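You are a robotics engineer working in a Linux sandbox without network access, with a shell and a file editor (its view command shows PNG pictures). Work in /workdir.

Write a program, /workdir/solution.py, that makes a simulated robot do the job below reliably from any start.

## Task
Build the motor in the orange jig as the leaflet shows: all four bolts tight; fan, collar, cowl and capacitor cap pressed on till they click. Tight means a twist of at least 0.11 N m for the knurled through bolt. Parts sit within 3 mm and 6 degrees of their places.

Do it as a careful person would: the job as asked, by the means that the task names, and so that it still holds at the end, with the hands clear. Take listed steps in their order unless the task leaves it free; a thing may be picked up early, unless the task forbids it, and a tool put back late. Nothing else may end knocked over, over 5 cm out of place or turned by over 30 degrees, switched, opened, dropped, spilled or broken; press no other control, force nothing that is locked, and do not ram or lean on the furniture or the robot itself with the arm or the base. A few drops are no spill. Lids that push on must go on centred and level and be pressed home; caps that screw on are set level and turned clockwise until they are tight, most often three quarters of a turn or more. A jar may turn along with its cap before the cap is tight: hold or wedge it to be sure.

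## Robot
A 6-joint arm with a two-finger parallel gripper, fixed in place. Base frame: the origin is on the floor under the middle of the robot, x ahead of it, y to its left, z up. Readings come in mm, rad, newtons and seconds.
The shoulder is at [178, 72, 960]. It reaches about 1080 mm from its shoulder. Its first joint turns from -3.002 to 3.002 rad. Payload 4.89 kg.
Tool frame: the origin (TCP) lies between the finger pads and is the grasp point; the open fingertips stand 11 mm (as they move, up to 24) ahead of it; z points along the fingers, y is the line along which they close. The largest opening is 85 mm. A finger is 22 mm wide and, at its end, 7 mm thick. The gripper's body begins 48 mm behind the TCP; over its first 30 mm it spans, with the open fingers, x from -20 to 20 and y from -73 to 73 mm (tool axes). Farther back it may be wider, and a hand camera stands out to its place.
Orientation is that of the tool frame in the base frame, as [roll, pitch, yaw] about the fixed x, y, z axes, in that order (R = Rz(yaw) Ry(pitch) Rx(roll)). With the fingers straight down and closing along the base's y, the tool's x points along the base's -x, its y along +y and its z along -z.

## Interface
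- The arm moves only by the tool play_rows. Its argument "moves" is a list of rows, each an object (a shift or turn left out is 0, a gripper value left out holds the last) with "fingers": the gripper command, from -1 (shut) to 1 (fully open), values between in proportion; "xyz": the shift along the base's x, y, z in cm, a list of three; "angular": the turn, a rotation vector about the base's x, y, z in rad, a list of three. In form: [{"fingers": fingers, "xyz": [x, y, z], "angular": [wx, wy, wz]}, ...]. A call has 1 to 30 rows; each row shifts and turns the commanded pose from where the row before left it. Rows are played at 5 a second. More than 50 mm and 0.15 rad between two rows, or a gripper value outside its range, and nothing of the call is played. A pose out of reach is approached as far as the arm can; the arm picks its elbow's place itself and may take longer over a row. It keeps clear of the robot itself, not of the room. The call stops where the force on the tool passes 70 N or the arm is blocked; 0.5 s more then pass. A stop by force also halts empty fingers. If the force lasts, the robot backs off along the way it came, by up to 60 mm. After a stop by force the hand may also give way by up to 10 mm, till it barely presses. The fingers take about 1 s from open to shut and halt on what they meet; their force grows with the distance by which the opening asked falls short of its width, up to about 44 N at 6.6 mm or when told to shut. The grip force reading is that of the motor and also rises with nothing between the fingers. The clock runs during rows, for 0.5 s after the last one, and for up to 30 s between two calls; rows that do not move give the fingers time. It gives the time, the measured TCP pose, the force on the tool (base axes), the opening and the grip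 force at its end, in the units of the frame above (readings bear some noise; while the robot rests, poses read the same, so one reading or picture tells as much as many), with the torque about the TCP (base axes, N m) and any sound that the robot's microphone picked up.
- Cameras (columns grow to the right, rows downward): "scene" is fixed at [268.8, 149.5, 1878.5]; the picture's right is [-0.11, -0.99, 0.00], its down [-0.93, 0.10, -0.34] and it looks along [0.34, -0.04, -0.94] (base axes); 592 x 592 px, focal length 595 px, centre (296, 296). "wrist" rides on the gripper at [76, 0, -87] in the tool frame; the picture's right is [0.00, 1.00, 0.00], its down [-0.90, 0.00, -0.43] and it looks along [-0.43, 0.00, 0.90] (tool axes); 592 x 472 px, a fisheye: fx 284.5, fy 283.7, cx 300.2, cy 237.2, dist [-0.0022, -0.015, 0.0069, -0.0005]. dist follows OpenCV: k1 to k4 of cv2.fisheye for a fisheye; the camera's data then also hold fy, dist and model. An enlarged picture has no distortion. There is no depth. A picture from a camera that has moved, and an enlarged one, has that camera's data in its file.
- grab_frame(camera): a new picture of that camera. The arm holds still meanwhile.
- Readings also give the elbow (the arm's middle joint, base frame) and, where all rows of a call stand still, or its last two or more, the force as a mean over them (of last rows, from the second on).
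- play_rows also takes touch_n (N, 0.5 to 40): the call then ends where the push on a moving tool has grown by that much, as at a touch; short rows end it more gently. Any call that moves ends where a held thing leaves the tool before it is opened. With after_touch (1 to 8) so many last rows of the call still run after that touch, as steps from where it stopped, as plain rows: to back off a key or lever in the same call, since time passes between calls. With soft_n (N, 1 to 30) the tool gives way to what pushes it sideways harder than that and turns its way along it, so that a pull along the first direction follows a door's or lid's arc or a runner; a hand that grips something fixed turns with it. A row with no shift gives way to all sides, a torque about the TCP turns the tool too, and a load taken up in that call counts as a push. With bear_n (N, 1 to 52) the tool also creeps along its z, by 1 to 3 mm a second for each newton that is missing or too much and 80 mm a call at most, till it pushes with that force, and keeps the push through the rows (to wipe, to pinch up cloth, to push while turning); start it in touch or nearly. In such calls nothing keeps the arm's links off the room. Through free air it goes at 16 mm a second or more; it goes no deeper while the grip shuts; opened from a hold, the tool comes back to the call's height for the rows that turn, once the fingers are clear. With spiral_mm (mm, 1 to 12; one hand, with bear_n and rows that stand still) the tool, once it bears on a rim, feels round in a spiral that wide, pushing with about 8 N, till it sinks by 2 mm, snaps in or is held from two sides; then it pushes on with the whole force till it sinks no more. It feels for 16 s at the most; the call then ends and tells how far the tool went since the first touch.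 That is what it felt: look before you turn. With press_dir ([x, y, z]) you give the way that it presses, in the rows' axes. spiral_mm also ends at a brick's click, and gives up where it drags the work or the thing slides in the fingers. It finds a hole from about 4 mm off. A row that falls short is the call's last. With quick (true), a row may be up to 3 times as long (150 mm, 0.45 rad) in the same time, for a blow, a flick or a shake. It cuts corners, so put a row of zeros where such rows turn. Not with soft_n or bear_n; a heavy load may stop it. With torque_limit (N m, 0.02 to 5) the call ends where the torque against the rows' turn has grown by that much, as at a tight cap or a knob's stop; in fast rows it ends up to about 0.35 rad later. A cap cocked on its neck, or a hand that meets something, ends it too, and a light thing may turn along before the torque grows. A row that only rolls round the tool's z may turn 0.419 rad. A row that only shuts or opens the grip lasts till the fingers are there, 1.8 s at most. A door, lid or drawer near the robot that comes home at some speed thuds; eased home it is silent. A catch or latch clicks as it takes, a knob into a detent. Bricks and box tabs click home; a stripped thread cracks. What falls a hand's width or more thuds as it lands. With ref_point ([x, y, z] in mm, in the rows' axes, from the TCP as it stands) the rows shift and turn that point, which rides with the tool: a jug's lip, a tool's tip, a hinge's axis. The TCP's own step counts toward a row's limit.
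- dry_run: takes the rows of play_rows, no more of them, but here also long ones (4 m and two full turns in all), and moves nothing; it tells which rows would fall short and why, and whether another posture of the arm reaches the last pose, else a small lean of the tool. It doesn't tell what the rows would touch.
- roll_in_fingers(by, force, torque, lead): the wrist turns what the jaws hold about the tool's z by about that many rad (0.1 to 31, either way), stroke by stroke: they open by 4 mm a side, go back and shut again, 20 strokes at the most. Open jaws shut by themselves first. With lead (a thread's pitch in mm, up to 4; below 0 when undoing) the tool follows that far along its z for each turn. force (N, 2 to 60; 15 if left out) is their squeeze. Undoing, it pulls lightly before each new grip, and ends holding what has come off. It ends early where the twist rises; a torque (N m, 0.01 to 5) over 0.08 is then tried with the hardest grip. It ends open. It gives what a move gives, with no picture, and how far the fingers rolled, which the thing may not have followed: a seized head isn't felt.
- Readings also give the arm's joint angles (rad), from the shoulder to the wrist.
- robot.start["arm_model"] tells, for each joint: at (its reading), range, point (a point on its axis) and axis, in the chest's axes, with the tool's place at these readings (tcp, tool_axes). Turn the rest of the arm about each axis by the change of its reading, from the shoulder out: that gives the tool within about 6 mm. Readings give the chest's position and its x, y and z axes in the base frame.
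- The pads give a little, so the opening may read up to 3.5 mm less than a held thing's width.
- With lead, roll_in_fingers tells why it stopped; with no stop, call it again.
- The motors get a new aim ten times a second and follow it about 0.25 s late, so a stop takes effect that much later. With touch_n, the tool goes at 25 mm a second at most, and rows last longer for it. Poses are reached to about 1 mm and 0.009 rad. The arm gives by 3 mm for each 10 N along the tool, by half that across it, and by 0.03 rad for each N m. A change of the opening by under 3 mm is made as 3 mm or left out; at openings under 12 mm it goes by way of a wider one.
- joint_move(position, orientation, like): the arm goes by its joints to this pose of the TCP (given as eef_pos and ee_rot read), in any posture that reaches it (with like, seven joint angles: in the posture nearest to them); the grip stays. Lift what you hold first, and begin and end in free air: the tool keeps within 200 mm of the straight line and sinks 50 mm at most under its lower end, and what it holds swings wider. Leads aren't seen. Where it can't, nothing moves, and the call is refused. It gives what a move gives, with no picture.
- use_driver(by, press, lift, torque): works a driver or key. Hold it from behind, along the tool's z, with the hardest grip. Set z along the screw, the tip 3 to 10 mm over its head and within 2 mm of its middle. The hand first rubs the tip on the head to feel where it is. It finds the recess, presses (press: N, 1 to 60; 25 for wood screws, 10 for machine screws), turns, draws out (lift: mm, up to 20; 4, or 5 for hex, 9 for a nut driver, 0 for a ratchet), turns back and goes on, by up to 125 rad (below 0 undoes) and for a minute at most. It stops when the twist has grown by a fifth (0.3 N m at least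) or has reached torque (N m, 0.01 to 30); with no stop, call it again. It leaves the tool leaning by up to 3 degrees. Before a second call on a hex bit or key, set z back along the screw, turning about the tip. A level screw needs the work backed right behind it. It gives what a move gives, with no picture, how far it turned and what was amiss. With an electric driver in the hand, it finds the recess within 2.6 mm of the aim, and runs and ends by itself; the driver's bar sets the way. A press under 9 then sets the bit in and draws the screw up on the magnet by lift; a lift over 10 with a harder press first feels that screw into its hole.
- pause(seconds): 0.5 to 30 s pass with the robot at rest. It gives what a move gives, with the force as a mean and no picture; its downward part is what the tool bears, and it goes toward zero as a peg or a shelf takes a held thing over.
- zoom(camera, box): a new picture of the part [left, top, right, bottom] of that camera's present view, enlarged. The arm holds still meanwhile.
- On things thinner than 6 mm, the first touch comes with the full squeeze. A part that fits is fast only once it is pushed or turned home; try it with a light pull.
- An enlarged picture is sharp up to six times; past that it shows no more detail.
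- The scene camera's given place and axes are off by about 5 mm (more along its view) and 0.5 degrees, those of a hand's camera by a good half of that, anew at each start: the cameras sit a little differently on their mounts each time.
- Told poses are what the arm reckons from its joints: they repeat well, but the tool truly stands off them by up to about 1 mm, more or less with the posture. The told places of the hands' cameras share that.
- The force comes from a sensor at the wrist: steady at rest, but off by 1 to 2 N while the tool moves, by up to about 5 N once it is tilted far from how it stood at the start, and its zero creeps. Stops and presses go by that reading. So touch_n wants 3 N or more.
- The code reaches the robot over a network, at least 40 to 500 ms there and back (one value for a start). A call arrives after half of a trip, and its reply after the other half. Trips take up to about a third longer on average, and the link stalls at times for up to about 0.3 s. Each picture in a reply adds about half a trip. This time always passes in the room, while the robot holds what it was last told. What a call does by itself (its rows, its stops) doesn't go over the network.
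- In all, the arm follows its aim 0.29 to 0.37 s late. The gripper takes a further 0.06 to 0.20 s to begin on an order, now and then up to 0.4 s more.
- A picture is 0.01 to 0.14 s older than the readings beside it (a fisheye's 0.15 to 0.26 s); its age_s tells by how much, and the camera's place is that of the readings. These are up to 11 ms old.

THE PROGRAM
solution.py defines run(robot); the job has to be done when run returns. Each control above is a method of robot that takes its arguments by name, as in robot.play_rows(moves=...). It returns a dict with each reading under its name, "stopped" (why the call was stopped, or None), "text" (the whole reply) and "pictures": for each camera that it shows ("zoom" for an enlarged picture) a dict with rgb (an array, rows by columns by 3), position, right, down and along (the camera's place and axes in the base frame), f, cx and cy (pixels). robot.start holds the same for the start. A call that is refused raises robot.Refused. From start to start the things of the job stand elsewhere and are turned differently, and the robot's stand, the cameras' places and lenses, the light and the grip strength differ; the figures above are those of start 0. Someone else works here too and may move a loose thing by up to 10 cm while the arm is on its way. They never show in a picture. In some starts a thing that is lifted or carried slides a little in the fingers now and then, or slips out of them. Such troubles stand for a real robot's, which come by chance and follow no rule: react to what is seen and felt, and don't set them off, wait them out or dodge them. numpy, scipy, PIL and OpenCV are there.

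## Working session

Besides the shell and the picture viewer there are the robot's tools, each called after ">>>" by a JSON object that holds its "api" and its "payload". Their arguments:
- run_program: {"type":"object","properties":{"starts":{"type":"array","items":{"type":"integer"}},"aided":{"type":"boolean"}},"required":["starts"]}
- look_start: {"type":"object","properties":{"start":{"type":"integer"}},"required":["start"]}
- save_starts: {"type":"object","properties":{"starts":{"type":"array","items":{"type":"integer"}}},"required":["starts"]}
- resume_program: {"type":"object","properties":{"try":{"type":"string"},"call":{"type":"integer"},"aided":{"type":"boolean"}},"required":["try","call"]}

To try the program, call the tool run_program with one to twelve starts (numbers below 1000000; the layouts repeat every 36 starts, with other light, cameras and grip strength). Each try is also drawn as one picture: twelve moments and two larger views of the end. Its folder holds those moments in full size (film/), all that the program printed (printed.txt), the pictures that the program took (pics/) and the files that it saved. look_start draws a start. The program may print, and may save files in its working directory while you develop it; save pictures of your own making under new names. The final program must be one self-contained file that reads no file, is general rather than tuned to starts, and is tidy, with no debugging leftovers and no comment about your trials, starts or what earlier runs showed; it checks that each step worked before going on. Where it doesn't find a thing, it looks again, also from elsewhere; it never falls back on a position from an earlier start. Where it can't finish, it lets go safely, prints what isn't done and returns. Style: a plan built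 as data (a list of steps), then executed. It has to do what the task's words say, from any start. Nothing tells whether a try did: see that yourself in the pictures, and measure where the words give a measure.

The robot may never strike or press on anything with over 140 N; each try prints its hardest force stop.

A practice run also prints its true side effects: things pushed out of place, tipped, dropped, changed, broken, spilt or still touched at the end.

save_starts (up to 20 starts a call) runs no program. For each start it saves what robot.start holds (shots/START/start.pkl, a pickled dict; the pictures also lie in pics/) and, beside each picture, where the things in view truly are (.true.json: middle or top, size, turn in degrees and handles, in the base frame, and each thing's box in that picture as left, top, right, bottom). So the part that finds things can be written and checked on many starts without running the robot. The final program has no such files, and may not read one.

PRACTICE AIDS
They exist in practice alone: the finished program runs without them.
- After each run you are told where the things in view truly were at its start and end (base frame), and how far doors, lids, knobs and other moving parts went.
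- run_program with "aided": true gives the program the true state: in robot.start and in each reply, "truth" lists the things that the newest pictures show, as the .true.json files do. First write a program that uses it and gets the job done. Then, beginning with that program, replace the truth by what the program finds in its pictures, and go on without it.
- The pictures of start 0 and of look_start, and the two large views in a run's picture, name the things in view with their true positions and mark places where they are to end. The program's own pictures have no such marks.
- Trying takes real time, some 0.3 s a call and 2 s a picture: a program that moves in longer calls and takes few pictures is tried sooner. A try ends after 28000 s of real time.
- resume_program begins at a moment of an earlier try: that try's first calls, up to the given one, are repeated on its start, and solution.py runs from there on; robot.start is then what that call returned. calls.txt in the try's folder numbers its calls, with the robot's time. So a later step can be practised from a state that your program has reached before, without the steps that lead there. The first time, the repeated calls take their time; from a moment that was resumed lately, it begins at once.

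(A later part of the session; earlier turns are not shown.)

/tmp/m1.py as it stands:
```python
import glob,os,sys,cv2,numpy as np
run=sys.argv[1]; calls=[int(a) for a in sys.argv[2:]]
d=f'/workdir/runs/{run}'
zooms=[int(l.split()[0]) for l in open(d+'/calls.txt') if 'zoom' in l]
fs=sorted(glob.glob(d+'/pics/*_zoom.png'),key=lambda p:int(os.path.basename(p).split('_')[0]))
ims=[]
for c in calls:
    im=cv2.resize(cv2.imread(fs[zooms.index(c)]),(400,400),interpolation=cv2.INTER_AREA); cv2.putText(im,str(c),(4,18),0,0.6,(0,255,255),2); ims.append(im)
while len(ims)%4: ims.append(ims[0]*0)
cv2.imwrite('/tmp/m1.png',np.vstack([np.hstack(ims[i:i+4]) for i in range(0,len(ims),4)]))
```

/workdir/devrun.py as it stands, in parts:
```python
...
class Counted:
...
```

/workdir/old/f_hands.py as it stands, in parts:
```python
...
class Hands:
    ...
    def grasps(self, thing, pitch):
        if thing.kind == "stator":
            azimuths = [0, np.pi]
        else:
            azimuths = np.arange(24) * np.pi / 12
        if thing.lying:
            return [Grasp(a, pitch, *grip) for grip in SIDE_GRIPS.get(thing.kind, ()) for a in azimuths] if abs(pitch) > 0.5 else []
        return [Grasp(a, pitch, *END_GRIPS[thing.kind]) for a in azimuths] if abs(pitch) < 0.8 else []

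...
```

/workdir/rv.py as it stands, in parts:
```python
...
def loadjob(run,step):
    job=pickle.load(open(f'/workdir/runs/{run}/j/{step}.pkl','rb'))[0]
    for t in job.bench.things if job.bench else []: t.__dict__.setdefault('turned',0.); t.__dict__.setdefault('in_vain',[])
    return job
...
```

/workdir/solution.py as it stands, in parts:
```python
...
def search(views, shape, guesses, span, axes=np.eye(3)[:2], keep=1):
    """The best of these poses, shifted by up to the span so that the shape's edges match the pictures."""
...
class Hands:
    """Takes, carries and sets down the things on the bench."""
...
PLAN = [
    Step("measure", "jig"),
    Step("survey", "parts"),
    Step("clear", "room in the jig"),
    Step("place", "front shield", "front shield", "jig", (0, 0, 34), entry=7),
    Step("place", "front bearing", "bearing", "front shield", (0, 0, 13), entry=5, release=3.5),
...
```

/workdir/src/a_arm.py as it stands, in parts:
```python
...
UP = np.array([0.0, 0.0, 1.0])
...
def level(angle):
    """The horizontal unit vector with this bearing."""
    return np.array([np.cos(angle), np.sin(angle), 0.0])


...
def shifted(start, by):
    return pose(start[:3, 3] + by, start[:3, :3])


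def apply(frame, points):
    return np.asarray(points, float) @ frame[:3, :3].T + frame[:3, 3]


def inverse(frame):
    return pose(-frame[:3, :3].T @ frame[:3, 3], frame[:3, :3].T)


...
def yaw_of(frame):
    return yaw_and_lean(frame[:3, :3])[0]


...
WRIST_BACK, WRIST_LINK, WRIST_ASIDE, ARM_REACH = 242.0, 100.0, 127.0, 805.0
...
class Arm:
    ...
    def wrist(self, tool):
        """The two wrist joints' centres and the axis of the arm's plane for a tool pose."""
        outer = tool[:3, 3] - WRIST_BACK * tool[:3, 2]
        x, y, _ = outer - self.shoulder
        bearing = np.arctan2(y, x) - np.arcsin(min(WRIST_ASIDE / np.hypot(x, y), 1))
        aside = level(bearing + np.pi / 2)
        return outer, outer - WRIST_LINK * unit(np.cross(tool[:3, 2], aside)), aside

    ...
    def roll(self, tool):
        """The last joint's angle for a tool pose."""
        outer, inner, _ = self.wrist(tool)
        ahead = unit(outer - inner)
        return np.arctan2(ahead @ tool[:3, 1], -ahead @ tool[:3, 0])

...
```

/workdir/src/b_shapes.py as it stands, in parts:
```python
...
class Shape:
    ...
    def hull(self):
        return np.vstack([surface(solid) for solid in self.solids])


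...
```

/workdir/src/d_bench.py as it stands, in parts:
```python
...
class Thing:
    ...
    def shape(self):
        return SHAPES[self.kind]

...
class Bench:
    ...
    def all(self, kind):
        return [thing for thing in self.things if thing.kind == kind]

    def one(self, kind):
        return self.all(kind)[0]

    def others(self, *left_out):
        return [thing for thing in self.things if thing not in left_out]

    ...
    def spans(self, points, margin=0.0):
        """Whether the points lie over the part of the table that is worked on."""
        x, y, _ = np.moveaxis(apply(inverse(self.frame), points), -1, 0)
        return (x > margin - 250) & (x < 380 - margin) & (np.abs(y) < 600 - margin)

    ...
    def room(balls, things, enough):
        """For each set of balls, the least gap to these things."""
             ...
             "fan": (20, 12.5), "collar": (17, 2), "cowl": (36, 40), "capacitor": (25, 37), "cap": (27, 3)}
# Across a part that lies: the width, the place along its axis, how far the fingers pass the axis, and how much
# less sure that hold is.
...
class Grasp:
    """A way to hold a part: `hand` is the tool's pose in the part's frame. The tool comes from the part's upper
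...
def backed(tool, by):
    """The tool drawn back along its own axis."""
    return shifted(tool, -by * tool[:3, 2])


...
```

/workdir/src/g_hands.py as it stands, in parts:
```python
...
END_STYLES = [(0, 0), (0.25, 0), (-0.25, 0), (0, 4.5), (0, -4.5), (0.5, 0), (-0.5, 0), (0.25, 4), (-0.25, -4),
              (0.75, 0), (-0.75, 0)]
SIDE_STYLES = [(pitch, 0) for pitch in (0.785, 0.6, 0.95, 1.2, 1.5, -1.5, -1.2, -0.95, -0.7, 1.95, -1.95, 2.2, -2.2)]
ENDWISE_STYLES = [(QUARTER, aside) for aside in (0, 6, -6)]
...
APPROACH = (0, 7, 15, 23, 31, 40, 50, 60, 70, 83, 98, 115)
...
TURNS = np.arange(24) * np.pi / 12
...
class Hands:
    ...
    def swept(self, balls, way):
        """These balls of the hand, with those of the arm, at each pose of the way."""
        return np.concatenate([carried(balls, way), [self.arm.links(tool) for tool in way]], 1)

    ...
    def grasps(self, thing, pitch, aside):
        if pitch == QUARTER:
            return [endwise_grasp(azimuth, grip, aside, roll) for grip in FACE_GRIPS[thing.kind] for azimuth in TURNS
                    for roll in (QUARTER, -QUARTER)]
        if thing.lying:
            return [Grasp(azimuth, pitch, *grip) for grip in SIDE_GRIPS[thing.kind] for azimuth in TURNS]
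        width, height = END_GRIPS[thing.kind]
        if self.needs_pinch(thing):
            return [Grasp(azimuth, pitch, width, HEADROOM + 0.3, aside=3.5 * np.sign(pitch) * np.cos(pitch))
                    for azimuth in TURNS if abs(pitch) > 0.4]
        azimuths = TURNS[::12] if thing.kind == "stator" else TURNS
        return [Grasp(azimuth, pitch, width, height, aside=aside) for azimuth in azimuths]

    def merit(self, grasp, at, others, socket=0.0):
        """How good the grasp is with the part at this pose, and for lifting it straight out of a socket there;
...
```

```bash
cd /workdir; cat audit.py | cut -c1-240; cat rv.py | cut -c1-200; grep -n -i "leaflet" src/b_shapes.py src/e_finder.py | cut -c1-200; grep -n "def leaflet_in" -A32 src/e_finder.py | cut -d- -f2-; ls -d runs/*_start{16,52,88,124,160,196,268,304,340,376}/j 2>/dev/null
```

```text
"""kinematic audit: runs PLAN on recorded surveys with a fake robot; reports collisions with the model and troubles"""
import os; os.environ['OPENBLAS_NUM_THREADS']='1'
from rv import *
import collections
Hands.note=lambda self,*a: S['notes'].append(a[0]) if a[0] in('aside','drawn out') else None
Hands.seen=lambda *a: None
Hands.travel,Hands.rise=__import__('devrun')._travel,__import__('devrun')._rise
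i_job.print=lambda *a: S['out'].append(a[0])
S={}
class Refused(Exception): pass
def caller():
    f=sys._getframe(2); names=[]
    while f and len(names)<3:
        n=f.f_code.co_name
        if n not in('play','follow','move','shift','feel','fplay','<genexpr>'): names.append(n)
        f=f.f_back
    return '<'.join(names)
def fplay(arm,rows,**o):
    job=S['job']; h=job.hands; b=job.bench; who=caller(); worst=(9,None,None); stop=None
    if 'bear_n' in o: arm.clicks+=1; return None
    for r in rows:
        if 'fingers' in r:
            w=(r['fingers']+1)*42.5
            arm.opening=max(w,S.get('width',0)) if who.startswith('set_opening<take') else w
        d,s=np.array(r.get('xyz',[0,0,0]))*10,np.array(r.get('angular',[0,0,0]))
        assert np.linalg.norm(d)<=50 and np.linalg.norm(s)<=0.15,(who,d,s)
        n=int(max(np.linalg.norm(d)/6,np.linalg.norm(s)*20))+1; poses=[]
        for k in range(n):
            arm.tool=pose(arm.tool[:3,3]+d/n,turn(s/n)@arm.tool[:3,:3])
            if 'touch_n' in o and who.startswith('lower') and h.above(S['seat'])<0: arm.tool=shifted(arm.tool,-h.above(S['seat'])*UP); stop='touch'
            if 'touch_n' in o and who.startswith('press') and arm.place[2]<S['floor']: stop='touch'
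            poses.append(arm.tool)
            if stop: break
        _,inner,aside=arm.wrist(arm.tool); far=np.linalg.norm(inner-WRIST_ASIDE*aside-arm.shoulder)
        if far>811: S['hits'].append((S['step'],who,'stretch',round(811-far)))
        hand=h.swept(hand_balls(arm.opening,tip_ahead(arm.opening)),poses)
        target=S.get('target') if re.match('straddle|set_opening|take|let_go|press|trim<straddle|rise<tighten|rise<press',who) else None
        for t in b.others(h.held,target):
            g=b.room(hand,[t],3).min()
            if g<worst[0]: worst=(g,t.kind,'hand')
        if b.headroom(hand).min()<worst[0] and not who.startswith('take'): worst=(b.headroom(hand).min(),'table','hand')
        if h.held and not who.startswith('lower') and not (who.startswith('rise<take')) and not who.startswith('draw_out') and not who.startswith('take') and not who.startswith('set_op'):
            hull=apply(h.in_hand,h.held.shape.hull()); part=carried(np.c_[hull,np.zeros(len(hull))],poses)
            for t in b.others(h.held):
                g=b.room(part,[t],3).min()
                if g<worst[0]: worst=(g,t.kind,'part')
        if stop: break
    if worst[0]<0.2: S['hits'].append((S['step'],who,worst[2]+'/'+worst[1],round(float(worst[0]),1)))
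    return stop
Arm.play=fplay; Arm.rest=lambda *a: None
def locate(self,thing,span,propped=False): thing.astray=False; return True
Hands.locate=locate; Hands.drift=lambda *a: np.eye(4)
def check_hold(self,doubtful=False): self.held.at=self.arm.tool@self.in_hand
Hands.check_hold=check_hold
def find_again(self,thing,seat=None): thing.astray=False
Scout.find_again=find_again
_st,_lo,_pr=Hands.straddle,Hands.lower,Hands.press
def straddle(self,thing,grasp): S['target']=thing; S['width']=grasp.width; _st(self,thing,grasp)
def lower(self,seat,*a): S['seat']=seat; _lo(self,seat,*a)
def press(self,thing,seat): S['target']=thing; S['floor']=seat[2,3]+thing.shape.height+24; _pr(self,thing,seat)
Hands.straddle,Hands.lower,Hands.press=straddle,lower,press
class Robot:
    Refused=Refused
    def roll_in_fingers(self,**k): return {'fingers rolled':26,'stopped':'torque asked'}
def disturb(job,thing,rng,topple):
    b=job.bench
    for _ in range(200):
        d=rng.uniform(20,130 if topple else 100)*level(rng.uniform(0,6.28)); p=np.r_[(thing.middle+d)[:2],b.table]
        at=on_its_side(thing.shape,p,rng.uniform(0,6.28)) if thing.lying or topple and thing.shape.toppled else upright(p,rng.uniform(0,6.28))
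        hull=apply(at,thing.shape.hull())
        if b.spans(hull,30).all() and b.room(np.c_[hull,np.zeros(len(hull))],b.others(thing),9)>(0.5 if topple else 4) and all(b.room(np.c_[apply(t.at,t.shape.hull()),np.zeros(len(t.shape.hull()))],[Thing(thing.kind,at)],3)>0 for t in b.oth
            thing.at,thing.socket=at,0.; return
def trial(run,seed,mode):
    job=loadjob(run,'room_in_the_jig'); job.arm.robot=Robot(); job.arm.note=lambda r:r; job.troubles=(Trouble,); job.hands.as_taken=None
    S.clear(); S.update(job=job,hits=[],out=[],notes=[]); rng=np.random.default_rng(seed); ok=True
    for step in i_job.PLAN[2:]:
        S['step']=step.name
        if mode and step.kind and step.name!='rotor' and (mode=='drop' or step.kind not in('bolt','washer')):
            thing=job.bench.one('rotor') if step.action=='stand' else job.part_and_seats(step)[0]
            if not thing.socket or thing.kind=='bolt': disturb(job,thing,rng,mode=='drop')
        n=len(S['out']); i_job.TRIES=2
        if not job.do(step):
            ok=False; t=job.parts.get(step.name) or job.bench.one('rotor')
            pickle.dump((run,seed,mode,step.name),open('/tmp/lastfail.pkl','wb'))
            print('  FAIL',run,seed,step.name,S['out'][-1][-45:],'at',apply(inverse(job.bench.frame),t.middle).round(),'lying',t.lying,'r',round(np.linalg.norm((t.middle-job.arm.shoulder)[:2])),flush=True)
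            if job.hands.held: job.hands.held=None
            if step.action=='stand' or step.action=='clear': t.at=job.bench.one('rack').at@pose([0,0,RACK_FLOOR]); t.socket=48
            else: t.at,t.loose,t.astray=job.part_and_seats(step)[1][0],False,False; job.arm.clicks+=step.action=='press'
    hits=collections.OrderedDict()
    for st,who,what,g in S['hits']: hits[st,who,what]=min(g,hits.get((st,who,what),9))
    for k,g in hits.items():
        if k[2]=='reach' or re.search('release|let_go',k[1]) and k[2] in('hand/stator','hand/rear shield'): continue
        if not (k[0]=='rotor' and k[2]=='part/stator' and 'lower' in k[1] or k[0]=='sleeve' and k[2]=='hand/stator' and re.match('lower|set_op|let_go',k[1]) and g>-7.5
                or k[0]=='washer' and k[2]=='hand/bearing' and g>-2.6 or k[2]=='hand/rear shield' and 'release' in k[1] and g>-1.1 or 'press<press' in k[1] and g>-.6): print('  hit',run,seed,k,g,flush=True)
    return job
if __name__=='__main__':
    runs={}
    for d in sorted(glob.glob('runs/0[34][0-9]_start*/j/room_in_the_jig.pkl')):
        r=d.split('/')[1]
        if int(r[:3])>=37 and r!='039_start127': runs[int(r.split('start')[1])%36]=r
    mode=sys.argv[1] if sys.argv[1]!='plain' else None
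    print(sorted(runs))
    for seed in range(int(sys.argv[2]),int(sys.argv[3])):
        for k in sorted(runs):
            t=time.time(); trial(runs[k],seed*100+k,mode); print(k,seed,'%.0fs'%(time.time()-t),dict(collections.Counter(S['notes'])),flush=True)
"""runview(run_dir, call) -> View with the calibrated camera; loadjob(run_dir, step)"""
import json,re,os
from devrun import *
def loadjob(run,step):
    job=pickle.load(open(f'/workdir/runs/{run}/j/{step}.pkl','rb'))[0]
    for t in job.bench.things if job.bench else []: t.__dict__.setdefault('turned',0.); t.__dict__.setdefault('in_vain',[])
    return job
def runview(run,call,screens=()):
    d=f'/workdir/runs/{run}'
    zooms=[int(l.split()[0]) for l in open(d+'/calls.txt') if 'zoom' in l]
    f=sorted(glob.glob(d+'/pics/*_zoom.json'),key=lambda p:int(os.path.basename(p).split('_')[0]))[zooms.index(call)]
    pic=json.load(open(f)); pic['rgb']=cv2.imread(f[:-4]+'png')[:,:,::-1].copy()
    pos=None
    for l in open(d+'/log.txt'):
        m=re.match(r'\s+#(\d+) \d+s .*?\[\s*(\S+)\s+(\S+)\s+(\S+)\s*\] F .* w (\S+)',l)
        if m and int(m.group(1))<call: pos=[float(m.group(k)) for k in (2,3,4)]; w=float(m.group(5))
    j0=loadjob(run,'jig'); j1=loadjob(run,'parts')
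    tool=pose(pos,told_pose(pic)[:3,:3]@j0.eye.mount[:3,:3].T)
    return View(pic,tool@j1.eye.mount,[(tool,finger_solids(w)),*screens])
src/b_shapes.py:133:    "leaflet": Shape(
src/e_finder.py:125:def leaflet_in(views, frame):
src/e_finder.py:126:    """The pose of the leaflet behind the jig: its white margin against the table."""
125:def leaflet_in(views, frame):
    """The pose of the leaflet behind the jig: its white margin against the table."""
    margin = np.vstack([line((3, -200, 5), (3, 200, 5), 30)]
                       + [line((6, y, 10), (45, y, 72), 10) for y in (-205, 205)])[:, :3]
    outside = np.vstack([line((-9, -200, 0), (-9, 200, 0), 30)]
                        + [line((6, y, 10), (45, y, 72), 10) for y in (-222, 222)])[:, :3]
    shifts, best = grid((120, 250), 5, frame[:3, :2].T)[:, None], (0.0, None)
    for yaw in np.arange(-0.24, 0.25, 0.03):
        guess, scores = frame @ upright([240, 0, 0], yaw), 0
        for view in views:
            white, table = (sample(view.colour(name), view.pixels(apply(guess, points) + shifts))
                            for name, points in (("pale", margin), ("not grey", outside)))
            scores = scores + (white * table).mean(1)
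        if scores.max() > best[0]:
            best = scores.max(), shifted(guess, shifts[scores.argmax(), 0])
    return best[1] if best[0] > 0.3 else None
runs/029_start16/j
runs/039_start124/j
runs/044_start268/j
```

```bash
cd /workdir; python3 /tmp/m1.py 057_start412 103 111 113 115 2>&1 | tail -2; sed -n 1,75p src/b_shapes.py; grep -n '"stator"' -A14 src/b_shapes.py | cut -d- -f2- | head -40
```

```text
from a_arm import *  # dev

# ---------------------------------------------------------------- the things' shapes
# Each has its origin under the middle of its foot, with z along its axis.


def ring(z, radius, centre=(0, 0), arc=(0, 2 * np.pi), least=5):
    """Points and directions along a circular edge."""
    count = int(np.clip((arc[1] - arc[0]) * radius / 1.5, least, 36 * (arc[1] - arc[0]) / (2 * np.pi) + 1))
    a = arc[0] + (np.arange(count) + 0.5) / count * (arc[1] - arc[0])
    return np.stack([centre[0] + radius * np.cos(a), centre[1] + radius * np.sin(a), z + 0 * a,
                     -np.sin(a), np.cos(a), 0 * a], 1)


def line(start, end, count=10):
    start, end = np.array(start, float), np.array(end, float)
    return np.c_[np.linspace(start, end, count), np.tile(unit(end - start), (count, 1))]


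def fourfold(*edges):
    edges = np.vstack(edges)
    return np.vstack([np.c_[edges[:, :3] @ r.T, edges[:, 3:] @ r.T]
                      for r in (turn(k * np.pi / 2 * UP) for k in range(4))])


def square(z, half, straight):
    return fourfold(line((half, -straight, z), (half, straight, z), 12))


def block(z0, z1, half_x, half_y, centre=(0, 0), corner=0.0):
    return [*centre, half_x, half_y, corner, z0, z1]


def drum(z0, z1, radius, centre=(0, 0)):
    return block(z0, z1, radius, radius, centre, radius)


def distance_to(solids, points):
    """Signed distance from points to the nearest of these blocks and drums."""
    nearest = np.full(points.shape[:-1], np.inf)
    x, y, z = points[..., 0], points[..., 1], points[..., 2]
    for cx, cy, half_x, half_y, corner, z0, z1 in solids:
        dx, dy = np.abs(x - cx) - half_x + corner, np.abs(y - cy) - half_y + corner
        side = np.hypot(np.maximum(dx, 0), np.maximum(dy, 0)) + np.minimum(np.maximum(dx, dy), 0) - corner
        high = np.maximum(z0 - z, z - z1)
        nearest = np.minimum(nearest, np.hypot(np.maximum(side, 0), np.maximum(high, 0))
                             + np.minimum(np.maximum(side, high), 0))
    return nearest


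class Shape:
    """edges: what a camera sees of it; solids: the room it takes; colours (z, radius from, to, colour): rings
    round its axis; flanks (radius, z0, z1): round sides seen in outline; period: the turn after which it looks
    the same (0 if it is round); toppled (z, radius, slope, colours): its thickest place, the slope of its axis
    and the colours round that place when it lies on its side."""

    def __init__(self, edges, solids, colours, flanks=(), period=0.0, toppled=None):
        self.edges, self.solids, self.flanks = np.vstack(edges), np.array(solids, float), flanks
        self.colours, self.period, self.toppled = colours, period, toppled
        self.height = self.solids[:, 6].max()
        self.radius = max(np.hypot(abs(s[0]) + s[2] - s[4], abs(s[1]) + s[3] - s[4]) + s[4] for s in self.solids)
        self.slender = bool(self.height > 6 * self.radius)

    def outline(self, eye):
        """The edges that are seen from this point of the shape's own frame."""
        edges = [self.edges]
        for radius, z0, z1 in self.flanks:
            spread = np.arccos(min(radius / max(np.hypot(eye[0], eye[1]), 1e-6), 1))
            if np.hypot(eye[0], eye[1]) > 0.2 * abs(eye[2] - z1) and spread > 0.5:
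                for side in (-spread, spread):
                    foot = radius * level(np.arctan2(eye[1], eye[0]) + side)
                    edges.append(line(foot + z0 * UP, foot + z1 * UP, int(np.clip((z1 - z0) / 2.5, 4, 16))))
        edges = np.vstack(edges)
        return edges[~hidden(self.solids, edges[:, :3], eye)]

146:    "stator": Shape(
        [square(68, 42, 34), fourfold(ring(68, 3, (33, 33))), ring(68, 34), ring(34, 15.5, CUP), ring(34, 14.3, CUP)],
        [block(0, 68, 42, 42, corner=6), drum(0, 34, 15.5, CUP), block(0, 53, 7, 22, (-49, 0))]
        + [drum(0, 74, 2, pin) for pin in PINS],
        [(68, 35, 41, "teal"), (66, 0, 30, "not teal")], period=2 * np.pi),
    "cowl": Shape(
        [square(37.5, 45.5, 34), ring(56.5, 18),
         fourfold(*(ring(37.5, r, arc=(0.22, QUARTER - 0.22)) for r in (29.5, 32.8, 36, 39.3)))],
        [block(0, 37.5, 45.5, 45.5, corner=10), drum(0, 57.5, 18)],
        [(57.5, 0, 16, "teal"), (37.5, 40, 45, "teal"), (37.5, 62, 70, "not teal")], period=QUARTER),
    "fan": Shape(
        [ring(21.8, 4.1), ring(21.8, 10.05), ring(1.8, 34.05)], [drum(0, 1.8, 34), drum(0, 21.8, 10)],
        [(4, 14, 32, "pale"), (2, 37, 43, "not pale"), (21.8, 0, 3, "not pale")]),
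    "rotor": Shape(
        [ring(z, r) for z, r in ((1.2, 3.7), (2.7, 4.7), (51, 17.3), (54, 20.3), (84.9, 20.4), (88, 17.4), (88, 4.7),
```

View /tmp/m1.png

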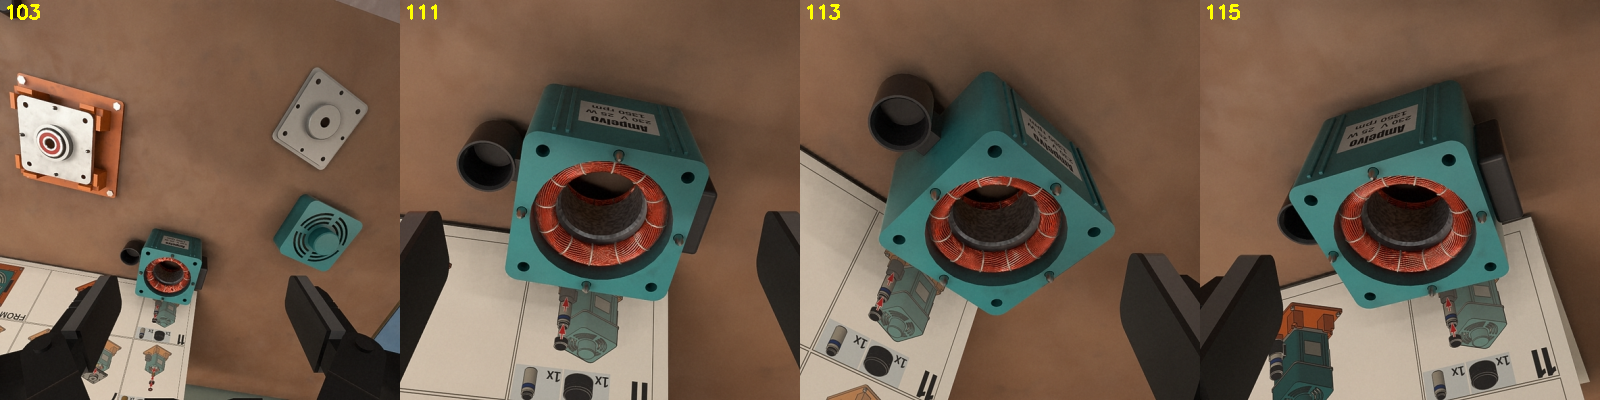

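```bash
cd /workdir; sed -n 133,137p src/b_shapes.py; cat > /tmp/q4.py <<'E'
import os,sys; sys.path.insert(0,'/workdir')
from rv import *
job=loadjob('044_start268','stator'); b=job.bench; h=job.hands; arm=job.arm
t=b.one('stator'); print('was',t.at[:3,3],np.degrees(yaw_of(t.at)),'shoulder',arm.shoulder,'leaflet',b.one('leaflet').at[:3,3],np.degrees(yaw_of(b.one('leaflet').at)))
t.at=shifted(t.at,[592-516,768-740,0]); print('now',t.at[:3,3],'r',np.linalg.norm((t.at[:3,3]-arm.shoulder)[:2]),'in leaflet frame',apply(inverse(b.one('leaflet').at),t.at[:3,3]))
for st in END_STYLES:
    for g in h.grasps(t,*st):
        tool=t.at@g.hand
        def stretch(tool):
            _,inner,aside=arm.wrist(tool); return np.linalg.norm(inner-WRIST_ASIDE*aside-arm.shoulder)
        balls=h.swept(g.balls,[backed(tool,k) for k in APPROACH])
        gaps={o.kind:round(b.room(balls,[o],6).min(),1) for o in b.others(t)}
        print(st,'stretch %.0f %.0f'%(stretch(shifted(tool,15*UP)),stretch(backed(tool,45))),'roll %.2f'%arm.roll(tool),{k:float(v) for k,v in gaps.items() if v<6},'merit %.1f'%h.merit(g,t.at,b.others(t)))
E
python3 /tmp/q4.py
```

```text
    "leaflet": Shape(
        [line((0, -200, 0), (0, 200, 0), 30), line((163, -200, 260), (163, 200, 260), 30)]
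        + [line((8, y, 13), (155, y, 247), 20) for y in (-210, 210)],
        [block(0, 26 * (k + 1), 163 - 16.3 * k, 210, (163, 0)) for k in range(10)], [], period=2 * np.pi),
    "front shield": Shape(
was [507.6  748.21 739.85] -45.89050697022013 shoulder [ 59.9   0.  960.1] leaflet [741.76 714.76 739.9 ] 46.70417471941568
now [583.6  776.21 739.85] r 936.3580156091123 in leaflet frame [-63.74 157.26  -0.04]
(0, 0) stretch 832 836 roll 1.64 {} merit -1.0
(0, 0) stretch 832 836 roll -1.50 {} merit -1.0
(0.25, 0) stretch 846 852 roll 1.71 {} merit -1.0
(0.25, 0) stretch 821 823 roll -1.56 {} merit -1.0
(-0.25, 0) stretch 821 823 roll 1.58 {} merit -1.0
(-0.25, 0) stretch 846 852 roll -1.43 {} merit -1.0
(0, 4.5) stretch 831 835 roll 1.64 {} merit -1.0
(0, 4.5) stretch 833 836 roll -1.49 {} merit -1.0
(0, -4.5) stretch 833 836 roll 1.65 {} merit -1.0
(0, -4.5) stretch 831 835 roll -1.50 {} merit -1.0
(0.5, 0) stretch 862 871 roll 1.79 {} merit -1.0
(0.5, 0) stretch 813 814 roll -1.63 {} merit -1.0
(-0.5, 0) stretch 813 814 roll 1.51 {} merit -1.0
(-0.5, 0) stretch 862 871 roll -1.35 {} merit -1.0
(0.25, 4) stretch 845 851 roll 1.71 {} merit -1.0
(0.25, 4) stretch 822 823 roll -1.56 {} merit -1.0
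(-0.25, -4) stretch 822 823 roll 1.58 {} merit -1.0
(-0.25, -4) stretch 845 851 roll -1.44 {} merit -1.0
(0.75, 0) stretch 880 894 roll 1.90 {} merit -1.0
(0.75, 0) stretch 809 810 roll -1.72 {} merit -1.0
(-0.75, 0) stretch 809 810 roll 1.42 {} merit -1.0
(-0.75, 0) stretch 880 894 roll -1.24 {} merit -1.0
```

```bash
cd /workdir; nproc; mkdir -p /tmp/au; for k in 0 1 2; do (timeout 560 python3 audit.py move $((20+2*k)) $((22+2*k)) > /tmp/au/m$k.txt 2>&1 &); done; sleep 565; head -1 /tmp/au/m0.txt; cat /tmp/au/m?.txt | grep -c -E "^[0-9]+ [0-9]+ "; cat /tmp/au/m?.txt | grep -E "FAIL|hit|Error" | cut -c1-170
```

```text
2
[0, 1, 2, 3, 4, 5, 6, 7, 8, 9, 10, 11, 12, 13, 14, 15, 16, 17, 18, 19]
48
  FAIL 043_start224 2208 collar collar: there is no room to take the collar at [ 123. -259.    5.] lying False r 886
  hit 040_start157 2213 ('sleeve', 'set_opening<take<bring', 'hand/capacitor') -0.6
  FAIL 042_start195 2415 stator stator: there is no room to take the stator at [145. 239.  37.] lying False r 970
```

```bash
cd /workdir; python3 - <<'E'
p='src/g_hands.py'; s=open(p).read()
old='''        azimuths = TURNS[::12] if thing.kind == "stator" else TURNS
        return [Grasp(azimuth, pitch, width, height, aside=aside) for azimuth in azimuths]
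'''
new='''        if thing.kind == "stator":
            return ([Grasp(azimuth, pitch, width, height, aside=aside) for azimuth in TURNS[::12]]
                    + [Grasp(azimuth, pitch, *OVER_THE_BOX, aside=aside, drawback=9) for azimuth in TURNS[6::12]])
        return [Grasp(azimuth, pitch, width, height, aside=aside) for azimuth in TURNS]
'''
assert s.count(old)==1; open(p,'w').write(s.replace(old,new))
p='src/d_bench.py'; s=open(p).read()
old='''# Across a part that lies: the width'''
new='''# The stator's other two faces are free only above its terminal box.
OVER_THE_BOX = (84, 55)
# Across a part that lies: the width'''
assert s.count(old)==1; open(p,'w').write(s.replace(old,new))
E
cat > reach.py <<'E'
"""dev: which shifted parts have no grasp at all (only fixed things in the way)"""
import os,sys; os.environ['OPENBLAS_NUM_THREADS']='1'
from rv import *
import collections
runs={}
for d in sorted(glob.glob('runs/0[3-5][0-9]_start*/j/front_shield.pkl')):
    r=d.split('/')[1]
    if int(r[:3])>=37 and r!='039_start127': runs[int(r.split('start')[1])%36]=r
for kind in sys.argv[1:]:
    n=collections.Counter(); bad=[]
    for k,r in sorted(runs.items()):
        job=loadjob(r,'front_shield'); b,h=job.bench,job.hands; t=b.one(kind); at0=t.at
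        if t.socket: continue
        fixed=[o for o in b.others(t) if not o.loose or o.socket]
        for far in (60,100):
            for a in np.arange(10)*np.pi/5+far:
                t.at=shifted(at0,far*level(a)); hull=apply(t.at,t.shape.hull())
                if not b.spans(hull,10).all() or b.room(np.c_[hull,np.zeros(len(hull))],b.others(t),9)<8: continue
                n['all']+=1
                def can(ok): 
                    for st in (SIDE_STYLES+ENDWISE_STYLES if t.lying else END_STYLES):
                        if any(h.merit(g,t.at,fixed)>0 for g in h.grasps(t,*st) if ok(g)): return True
                    return False
                if kind=='stator' and not can(lambda g:g.drawback==0): n['not old']+=1
                if not can(lambda g:True): n['none']+=1; bad.append((k,int(np.linalg.norm((t.middle-job.arm.shoulder)[:2]))))
    print(kind,len(runs),dict(n),bad,flush=True)
E
(timeout 500 python3 reach.py stator cowl "rear shield" fan > /tmp/au/r1.txt 2>&1 &) ; timeout 500 python3 reach.py collar cap sleeve capacitor rotor bearing > /tmp/au/r2.txt 2>&1; cat /tmp/au/r1.txt /tmp/au/r2.txt; python3 /tmp/q4.py | grep -v "merit -1"
```

```text
stator 24 {'all': 227, 'not old': 2} []
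cowl 24 {'all': 394, 'none': 15} [(7, 1076), (13, 1067), (13, 1090), (14, 1080), (14, 1094), (14, 1074), (15, 1075), (15, 1088), (15, 1067), (17, 1073), (17, 1068), (17, 1070), (17, 1107), (17, 1111), (17, 1080)]
rear shield 24 {'all': 327} []
fan 24 {'all': 236} []
collar 24 {'all': 255, 'none': 13} [(3, 976), (12, 918), (12, 825), (13, 858), (17, 990), (17, 1027), (17, 1060), (17, 1077), (17, 1074), (17, 1072), (17, 1111), (17, 1117), (17, 928)]
cap 24 {'all': 275, 'none': 2} [(19, 951), (19, 993)]
sleeve 24 {'all': 305} []
capacitor 24 {'all': 293} []
rotor 24 {'all': 183, 'none': 7} [(16, 1075), (16, 1092), (16, 1087), (16, 1063), (16, 1088), (16, 1126), (16, 1101)]
bearing 24 {'all': 272} []
was [507.6  748.21 739.85] -45.89050697022013 shoulder [ 59.9   0.  960.1] leaflet [741.76 714.76 739.9 ] 46.70417471941568
now [583.6  776.21 739.85] r 936.3580156091123 in leaflet frame [-63.74 157.26  -0.04]
(0.25, 0) stretch 776 768 roll 0.07 {} merit 14.2
(0.5, 0) stretch 727 707 roll 0.07 {} merit 13.5
(0.25, 4) stretch 780 772 roll 0.07 {} merit 13.4
(0.75, 0) stretch 690 659 roll 0.06 {} merit 12.7
```

```bash
cd /workdir; cat > box.py <<'E'
"""dev: forces the stator's second grip"""
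import os,sys,re; os.environ['OPENBLAS_NUM_THREADS']='1'; sys.path.insert(0,'/workdir')
from devrun import *
import devrun,i_job
N=int(re.search(r'start(\d+)',os.getcwd()).group(1)); P={413:.5,411:.75,415:.25,417:0,418:.5}.get(N)
_g=Hands.grasps
def grasps(self,thing,pitch,aside):
    out=_g(self,thing,pitch,aside)
    return [g for g in out if g.drawback and abs(pitch)==P] if thing.kind=='stator' and P is not None else out
Hands.grasps=grasps
def run(robot):
    i_job.PLAN[:]=i_job.PLAN[:6]; i_job.run(Counted(robot))
E
echo '{}' > faults.json; printf "import os,sys; os.environ['OPENBLAS_NUM_THREADS']='1'; sys.path.insert(0,'/workdir')\nfrom box import run\n" > solution.py; mkdir -p /tmp/start413 && cd /tmp/start413 && python3 -c "
import sys; sys.path.insert(0,'/workdir'); import box; print(box.P)"
```

```text
0.5
```

>>> {"api": "run_program", "payload": {"starts": [412,413,411,415,417], "aided": false}}

```text
start 412: the program ran to its end; ended at 205 s after 119 calls; force stops 0; side effects: none; picture: runs/058_start412/film.png
truly, at the start (base frame, mm): front end shield middle [462.0, 486.0, 749.0], turned -75.0 degrees; ball bearing middle [702.0, 582.0, 744.0], turned -109.0 degrees; teal motor stator middle [516.0, 740.0, 777.0], turned -46.0 degrees; motor rotor middle [969.0, 492.0, 760.0], turned -12.0 degrees; brass spacer sleeve middle [830.0, 362.0, 749.0], turned 140.0 degrees; ball bearing middle [669.0, 304.0, 744.0], turned -118.0 degrees; red fibre washer middle [749.0, 267.0, 755.0], turned -74.0 degrees; rear end shield middle [305.0, 709.0, 750.0], turned -60.0 degrees; white run capacitor middle [718.0, 378.0, 767.0], turned 87.0 degrees; knurled through bolt middle [817.0, 470.0, 790.0], turned -45.0 degrees; knurled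 through bolt middle [840.0, 447.0, 790.0], turned -45.0 degrees; knurled through bolt middle [863.0, 424.0, 790.0], turned -45.0 degrees; knurled through bolt middle [885.0, 402.0, 790.0], turned -45.0 degrees; white cooling fan middle [651.0, 430.0, 751.0], turned 141.0 degrees; black fan collar middle [696.0, 496.0, 744.0], turned -104.0 degrees; teal fan cowl middle [367.0, 850.0, 769.0], turned 34.0 degrees
truly, at the end (base frame, mm): front end shield middle [601.0, 559.0, 783.0], turned -45.0 degrees; ball bearing middle [601.0, 560.0, 791.0], turned -106.0 degrees; teal motor stator middle [609.0, 552.0, 819.0], turned -45.0 degrees; motor rotor middle [969.0, 492.0, 760.0], turned -12.0 degrees; brass spacer sleeve middle [830.0, 362.0, 749.0], turned 140.0 degrees; ball bearing middle [669.0, 304.0, 744.0], turned -118.0 degrees; red fibre washer middle [749.0, 267.0, 755.0], turned -74.0 degrees; rear end shield middle [305.0, 709.0, 750.0], turned -60.0 degrees; white run capacitor middle [718.0, 378.0, 767.0], turned 87.0 degrees; knurled through bolt middle [817.0, 470.0, 790.0], turned -45.0 degrees; knurled through bolt middle [840.0, 447.0, 790.0], turned -45.0 degrees; knurled through bolt middle [863.0, 424.0, 790.0], turned -45.0 degrees; knurled through bolt middle [885.0, 402.0, 790.0], turned -45.0 degrees; white cooling fan middle [651.0, 430.0, 751.0], turned 141.0 degrees; teal fan cowl middle [367.0, 850.0, 769.0], turned 34.0 degrees; black capacitor cap middle [559.0, 418.0, 747.0], turned -97.0 degrees
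The motor is built.

start 413: the program ran to its end; ended at 807 s after 328 calls; force stops 0; side effects: none; picture: runs/058_start413/film.png
truly, at the start (base frame, mm): front end shield middle [614.0, 425.0, 749.0], turned 25.0 degrees; ball bearing middle [438.0, 622.0, 744.0], turned -26.0 degrees; teal motor stator middle [559.0, 696.0, 777.0], turned 73.0 degrees; motor rotor middle [670.0, 322.0, 760.0], turned 135.0 degrees; brass spacer sleeve middle [757.0, 390.0, 749.0], turned -152.0 degrees; ball bearing middle [762.0, 152.0, 744.0], turned 13.0 degrees; red fibre washer middle [702.0, 246.0, 755.0], turned -50.0 degrees; rear end shield middle [332.0, 694.0, 750.0], turned 54.0 degrees; white run capacitor middle [806.0, 216.0, 767.0], turned 135.0 degrees; knurled through bolt middle [817.0, 470.0, 790.0], turned -45.0 degrees; knurled through bolt middle [840.0, 447.0, 790.0], turned -45.0 degrees; knurled through bolt middle [863.0, 424.0, 790.0], turned -45.0 degrees; knurled through bolt middle [885.0, 402.0, 790.0], turned -45.0 degrees; white cooling fan middle [715.0, 590.0, 751.0], turned 10.0 degrees; black fan collar middle [948.0, 500.0, 744.0], turned 98.0 degrees; teal fan cowl middle [513.0, 907.0, 769.0], turned -134.0 degrees
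truly, at the end (base frame, mm): front end shield middle [601.0, 559.0, 783.0], turned 45.0 degrees; ball bearing middle [601.0, 559.0, 791.0], turned -43.0 degrees; teal motor stator middle [402.0, 545.0, 777.0], turned 135.0 degrees; motor rotor middle [670.0, 322.0, 760.0], turned 135.0 degrees; brass spacer sleeve middle [757.0, 390.0, 749.0], turned -152.0 degrees; ball bearing middle [762.0, 152.0, 744.0], turned 13.0 degrees; red fibre washer middle [702.0, 246.0, 755.0], turned -50.0 degrees; rear end shield middle [332.0, 694.0, 750.0], turned 54.0 degrees; white run capacitor middle [806.0, 216.0, 767.0], turned 135.0 degrees; knurled through bolt middle [817.0, 470.0, 790.0], turned -45.0 degrees; knurled through bolt middle [840.0, 447.0, 790.0], turned -45.0 degrees; knurled through bolt middle [863.0, 424.0, 790.0], turned -45.0 degrees; knurled through bolt middle [885.0, 402.0, 790.0], turned -45.0 degrees; white cooling fan middle [715.0, 590.0, 751.0], turned 10.0 degrees; black fan collar middle [948.0, 500.0, 744.0], turned 98.0 degrees; teal fan cowl middle [513.0, 907.0, 769.0], turned -134.0 degrees
stator: there is no room to take the stator
stator: the stator is not where it was
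stator: there is no room to take the stator
stator: there is no room to take the stator
stator: there is no room to take the stator
stator: there is no room to take the stator
stator: there is no room to take the stator
Not done: stator

start 411: the program ran to its end; ended at 224 s after 128 calls; force stops 0; side effects: none; picture: runs/058_start411/film.png
truly, at the start (base frame, mm): front end shield middle [372.0, 637.0, 749.0], turned -149.0 degrees; ball bearing middle [647.0, 702.0, 744.0], turned 57.0 degrees; teal motor stator middle [448.0, 829.0, 777.0], turned 54.0 degrees; motor rotor middle [601.0, 432.0, 760.0], turned 117.0 degrees; brass spacer sleeve middle [648.0, 385.0, 749.0], turned 49.0 degrees; ball bearing middle [716.0, 435.0, 744.0], turned 31.0 degrees; red fibre washer middle [712.0, 285.0, 755.0], turned -18.0 degrees; rear end shield middle [271.0, 729.0, 750.0], turned -114.0 degrees; white run capacitor middle [619.0, 652.0, 767.0], turned -160.0 degrees; knurled through bolt middle [782.0, 505.0, 790.0], turned -45.0 degrees; knurled through bolt middle [804.0, 483.0, 790.0], turned -45.0 degrees; knurled through bolt middle [827.0, 460.0, 790.0], turned -45.0 degrees; knurled through bolt middle [850.0, 437.0, 790.0], turned -45.0 degrees; white cooling fan middle [436.0, 543.0, 751.0], turned -70.0 degrees; black fan collar middle [464.0, 430.0, 744.0], turned -135.0 degrees; teal fan cowl middle [345.0, 948.0, 769.0], turned 100.0 degrees
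truly, at the end (base frame, mm): front end shield middle [566.0, 594.0, 783.0], turned -135.0 degrees; teal motor stator middle [574.0, 586.0, 819.0], turned -45.0 degrees; motor rotor middle [601.0, 432.0, 760.0], turned 117.0 degrees; brass spacer sleeve middle [648.0, 385.0, 749.0], turned 49.0 degrees; ball bearing middle [716.0, 435.0, 744.0], turned 31.0 degrees; red fibre washer middle [712.0, 285.0, 755.0], turned -18.0 degrees; rear end shield middle [271.0, 729.0, 750.0], turned -114.0 degrees; knurled through bolt middle [782.0, 505.0, 790.0], turned -45.0 degrees; knurled through bolt middle [804.0, 483.0, 790.0], turned -45.0 degrees; knurled through bolt middle [827.0, 460.0, 790.0], turned -45.0 degrees; knurled through bolt middle [850.0, 437.0, 790.0], turned -45.0 degrees; white cooling fan middle [436.0, 543.0, 751.0], turned -70.0 degrees; black fan collar middle [464.0, 430.0, 744.0], turned -135.0 degrees; teal fan cowl middle [345.0, 948.0, 769.0], turned 100.0 degrees; black capacitor cap middle [634.0, 341.0, 747.0], turned -62.0 degrees; motor leaflet middle [824.0, 748.0, 873.0], turned -49.0 degrees
The motor is built.

start 415: the program ran to its end; ended at 214 s after 130 calls; force stops 0; side effects: none; picture: runs/058_start415/film.png
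truly, at the start (base frame, mm): front end shield middle [599.0, -48.0, 749.0], turned 7.0 degrees; ball bearing middle [656.0, -522.0, 744.0], turned 107.0 degrees; teal motor stator middle [780.0, -96.0, 777.0], turned 132.0 degrees; motor rotor middle [634.0, -282.0, 760.0], turned -94.0 degrees; brass spacer sleeve middle [693.0, -254.0, 749.0], turned 59.0 degrees; ball bearing middle [686.0, -405.0, 744.0], turned -127.0 degrees; red fibre washer middle [506.0, -494.0, 755.0], turned -66.0 degrees; rear end shield middle [601.0, 111.0, 750.0], turned -150.0 degrees; white run capacitor middle [624.0, -451.0, 767.0], turned 15.0 degrees; knurled through bolt middle [760.0, -396.0, 790.0], turned -90.0 degrees; knurled through bolt middle [760.0, -428.0, 790.0], turned -90.0 degrees; knurled through bolt middle [760.0, -460.0, 790.0], turned -90.0 degrees; knurled through bolt middle [760.0, -492.0, 790.0], turned -90.0 degrees; white cooling fan middle [548.0, -193.0, 751.0], turned -79.0 degrees; black fan collar middle [631.0, -367.0, 744.0], turned 83.0 degrees; teal fan cowl middle [851.0, 154.0, 769.0], turned -85.0 degrees
truly, at the end (base frame, mm): front end shield middle [670.0, -180.0, 783.0], turned 0.0 degrees; ball bearing middle [656.0, -522.0, 744.0], turned 107.0 degrees; teal motor stator middle [670.0, -192.0, 819.0], turned -90.0 degrees; motor rotor middle [634.0, -282.0, 760.0], turned -94.0 degrees; brass spacer sleeve middle [693.0, -254.0, 749.0], turned 59.0 degrees; ball bearing middle [670.0, -180.0, 791.0], turned -105.0 degrees; red fibre washer middle [506.0, -494.0, 755.0], turned -66.0 degrees; rear end shield middle [601.0, 111.0, 750.0], turned -150.0 degrees; white run capacitor middle [624.0, -451.0, 767.0], turned 15.0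 degrees; knurled through bolt middle [760.0, -396.0, 790.0], turned -90.0 degrees; knurled through bolt middle [760.0, -428.0, 790.0], turned -90.0 degrees; knurled through bolt middle [760.0, -460.0, 790.0], turned -90.0 degrees; knurled through bolt middle [760.0, -492.0, 790.0], turned -90.0 degrees; white cooling fan middle [548.0, -193.0, 751.0], turned -79.0 degrees; black fan collar middle [631.0, -367.0, 744.0], turned 83.0 degrees; teal fan cowl middle [851.0, 154.0, 769.0], turned -85.0 degrees
front bearing: a part slipped out of the fingers
The motor is built.

start 417: the program ran to its end; ended at 177 s after 114 calls; force stops 0; side effects: none; picture: runs/058_start417/film.png
truly, at the start (base frame, mm): front end shield middle [604.0, -145.0, 749.0], turned -39.0 degrees; ball bearing middle [362.0, -455.0, 744.0], turned -57.0 degrees; teal motor stator middle [729.0, -273.0, 777.0], turned -123.0 degrees; motor rotor middle [545.0, -523.0, 760.0], turned 168.0 degrees; brass spacer sleeve middle [411.0, -341.0, 749.0], turned 130.0 degrees; ball bearing middle [254.0, -362.0, 744.0], turned 102.0 degrees; red fibre washer middle [254.0, -546.0, 755.0], turned -148.0 degrees; rear end shield middle [789.0, -35.0, 750.0], turned 138.0 degrees; white run capacitor middle [338.0, -284.0, 767.0], turned 20.0 degrees; knurled through bolt middle [470.0, -535.0, 790.0], turned -135.0 degrees; knurled through bolt middle [447.0, -557.0, 790.0], turned -135.0 degrees; knurled through bolt middle [424.0, -580.0, 790.0], turned -135.0 degrees; knurled through bolt middle [402.0, -602.0, 790.0], turned -135.0 degrees; white cooling fan middle [641.0, -435.0, 751.0], turned -48.0 degrees; black fan collar middle [584.0, -240.0, 744.0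], turned 154.0 degrees; teal fan cowl middle [922.0, -161.0, 769.0], turned -157.0 degrees
truly, at the end (base frame, mm): front end shield middle [558.0, -319.0, 783.0], turned -45.0 degrees; ball bearing middle [558.0, -318.0, 791.0], turned -29.0 degrees; teal motor stator middle [551.0, -327.0, 819.0], turned -135.0 degrees; motor rotor middle [545.0, -523.0, 760.0], turned 168.0 degrees; brass spacer sleeve middle [411.0, -341.0, 749.0], turned 130.0 degrees; ball bearing middle [254.0, -362.0, 744.0], turned 102.0 degrees; red fibre washer middle [254.0, -546.0, 755.0], turned -148.0 degrees; rear end shield middle [789.0, -35.0, 750.0], turned 138.0 degrees; white run capacitor middle [338.0, -284.0, 767.0], turned 20.0 degrees; knurled through bolt middle [470.0, -535.0, 790.0], turned -135.0 degrees; knurled through bolt middle [447.0, -557.0, 790.0], turned -135.0 degrees; knurled through bolt middle [424.0, -580.0, 790.0], turned -135.0 degrees; knurled through bolt middle [402.0, -602.0, 790.0], turned -135.0 degrees; white cooling fan middle [641.0, -435.0, 751.0], turned -48.0 degrees; black fan collar middle [584.0, -240.0, 744.0], turned 154.0 degrees; teal fan cowl middle [922.0, -161.0, 769.0], turned -157.0 degrees
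The motor is built.
```

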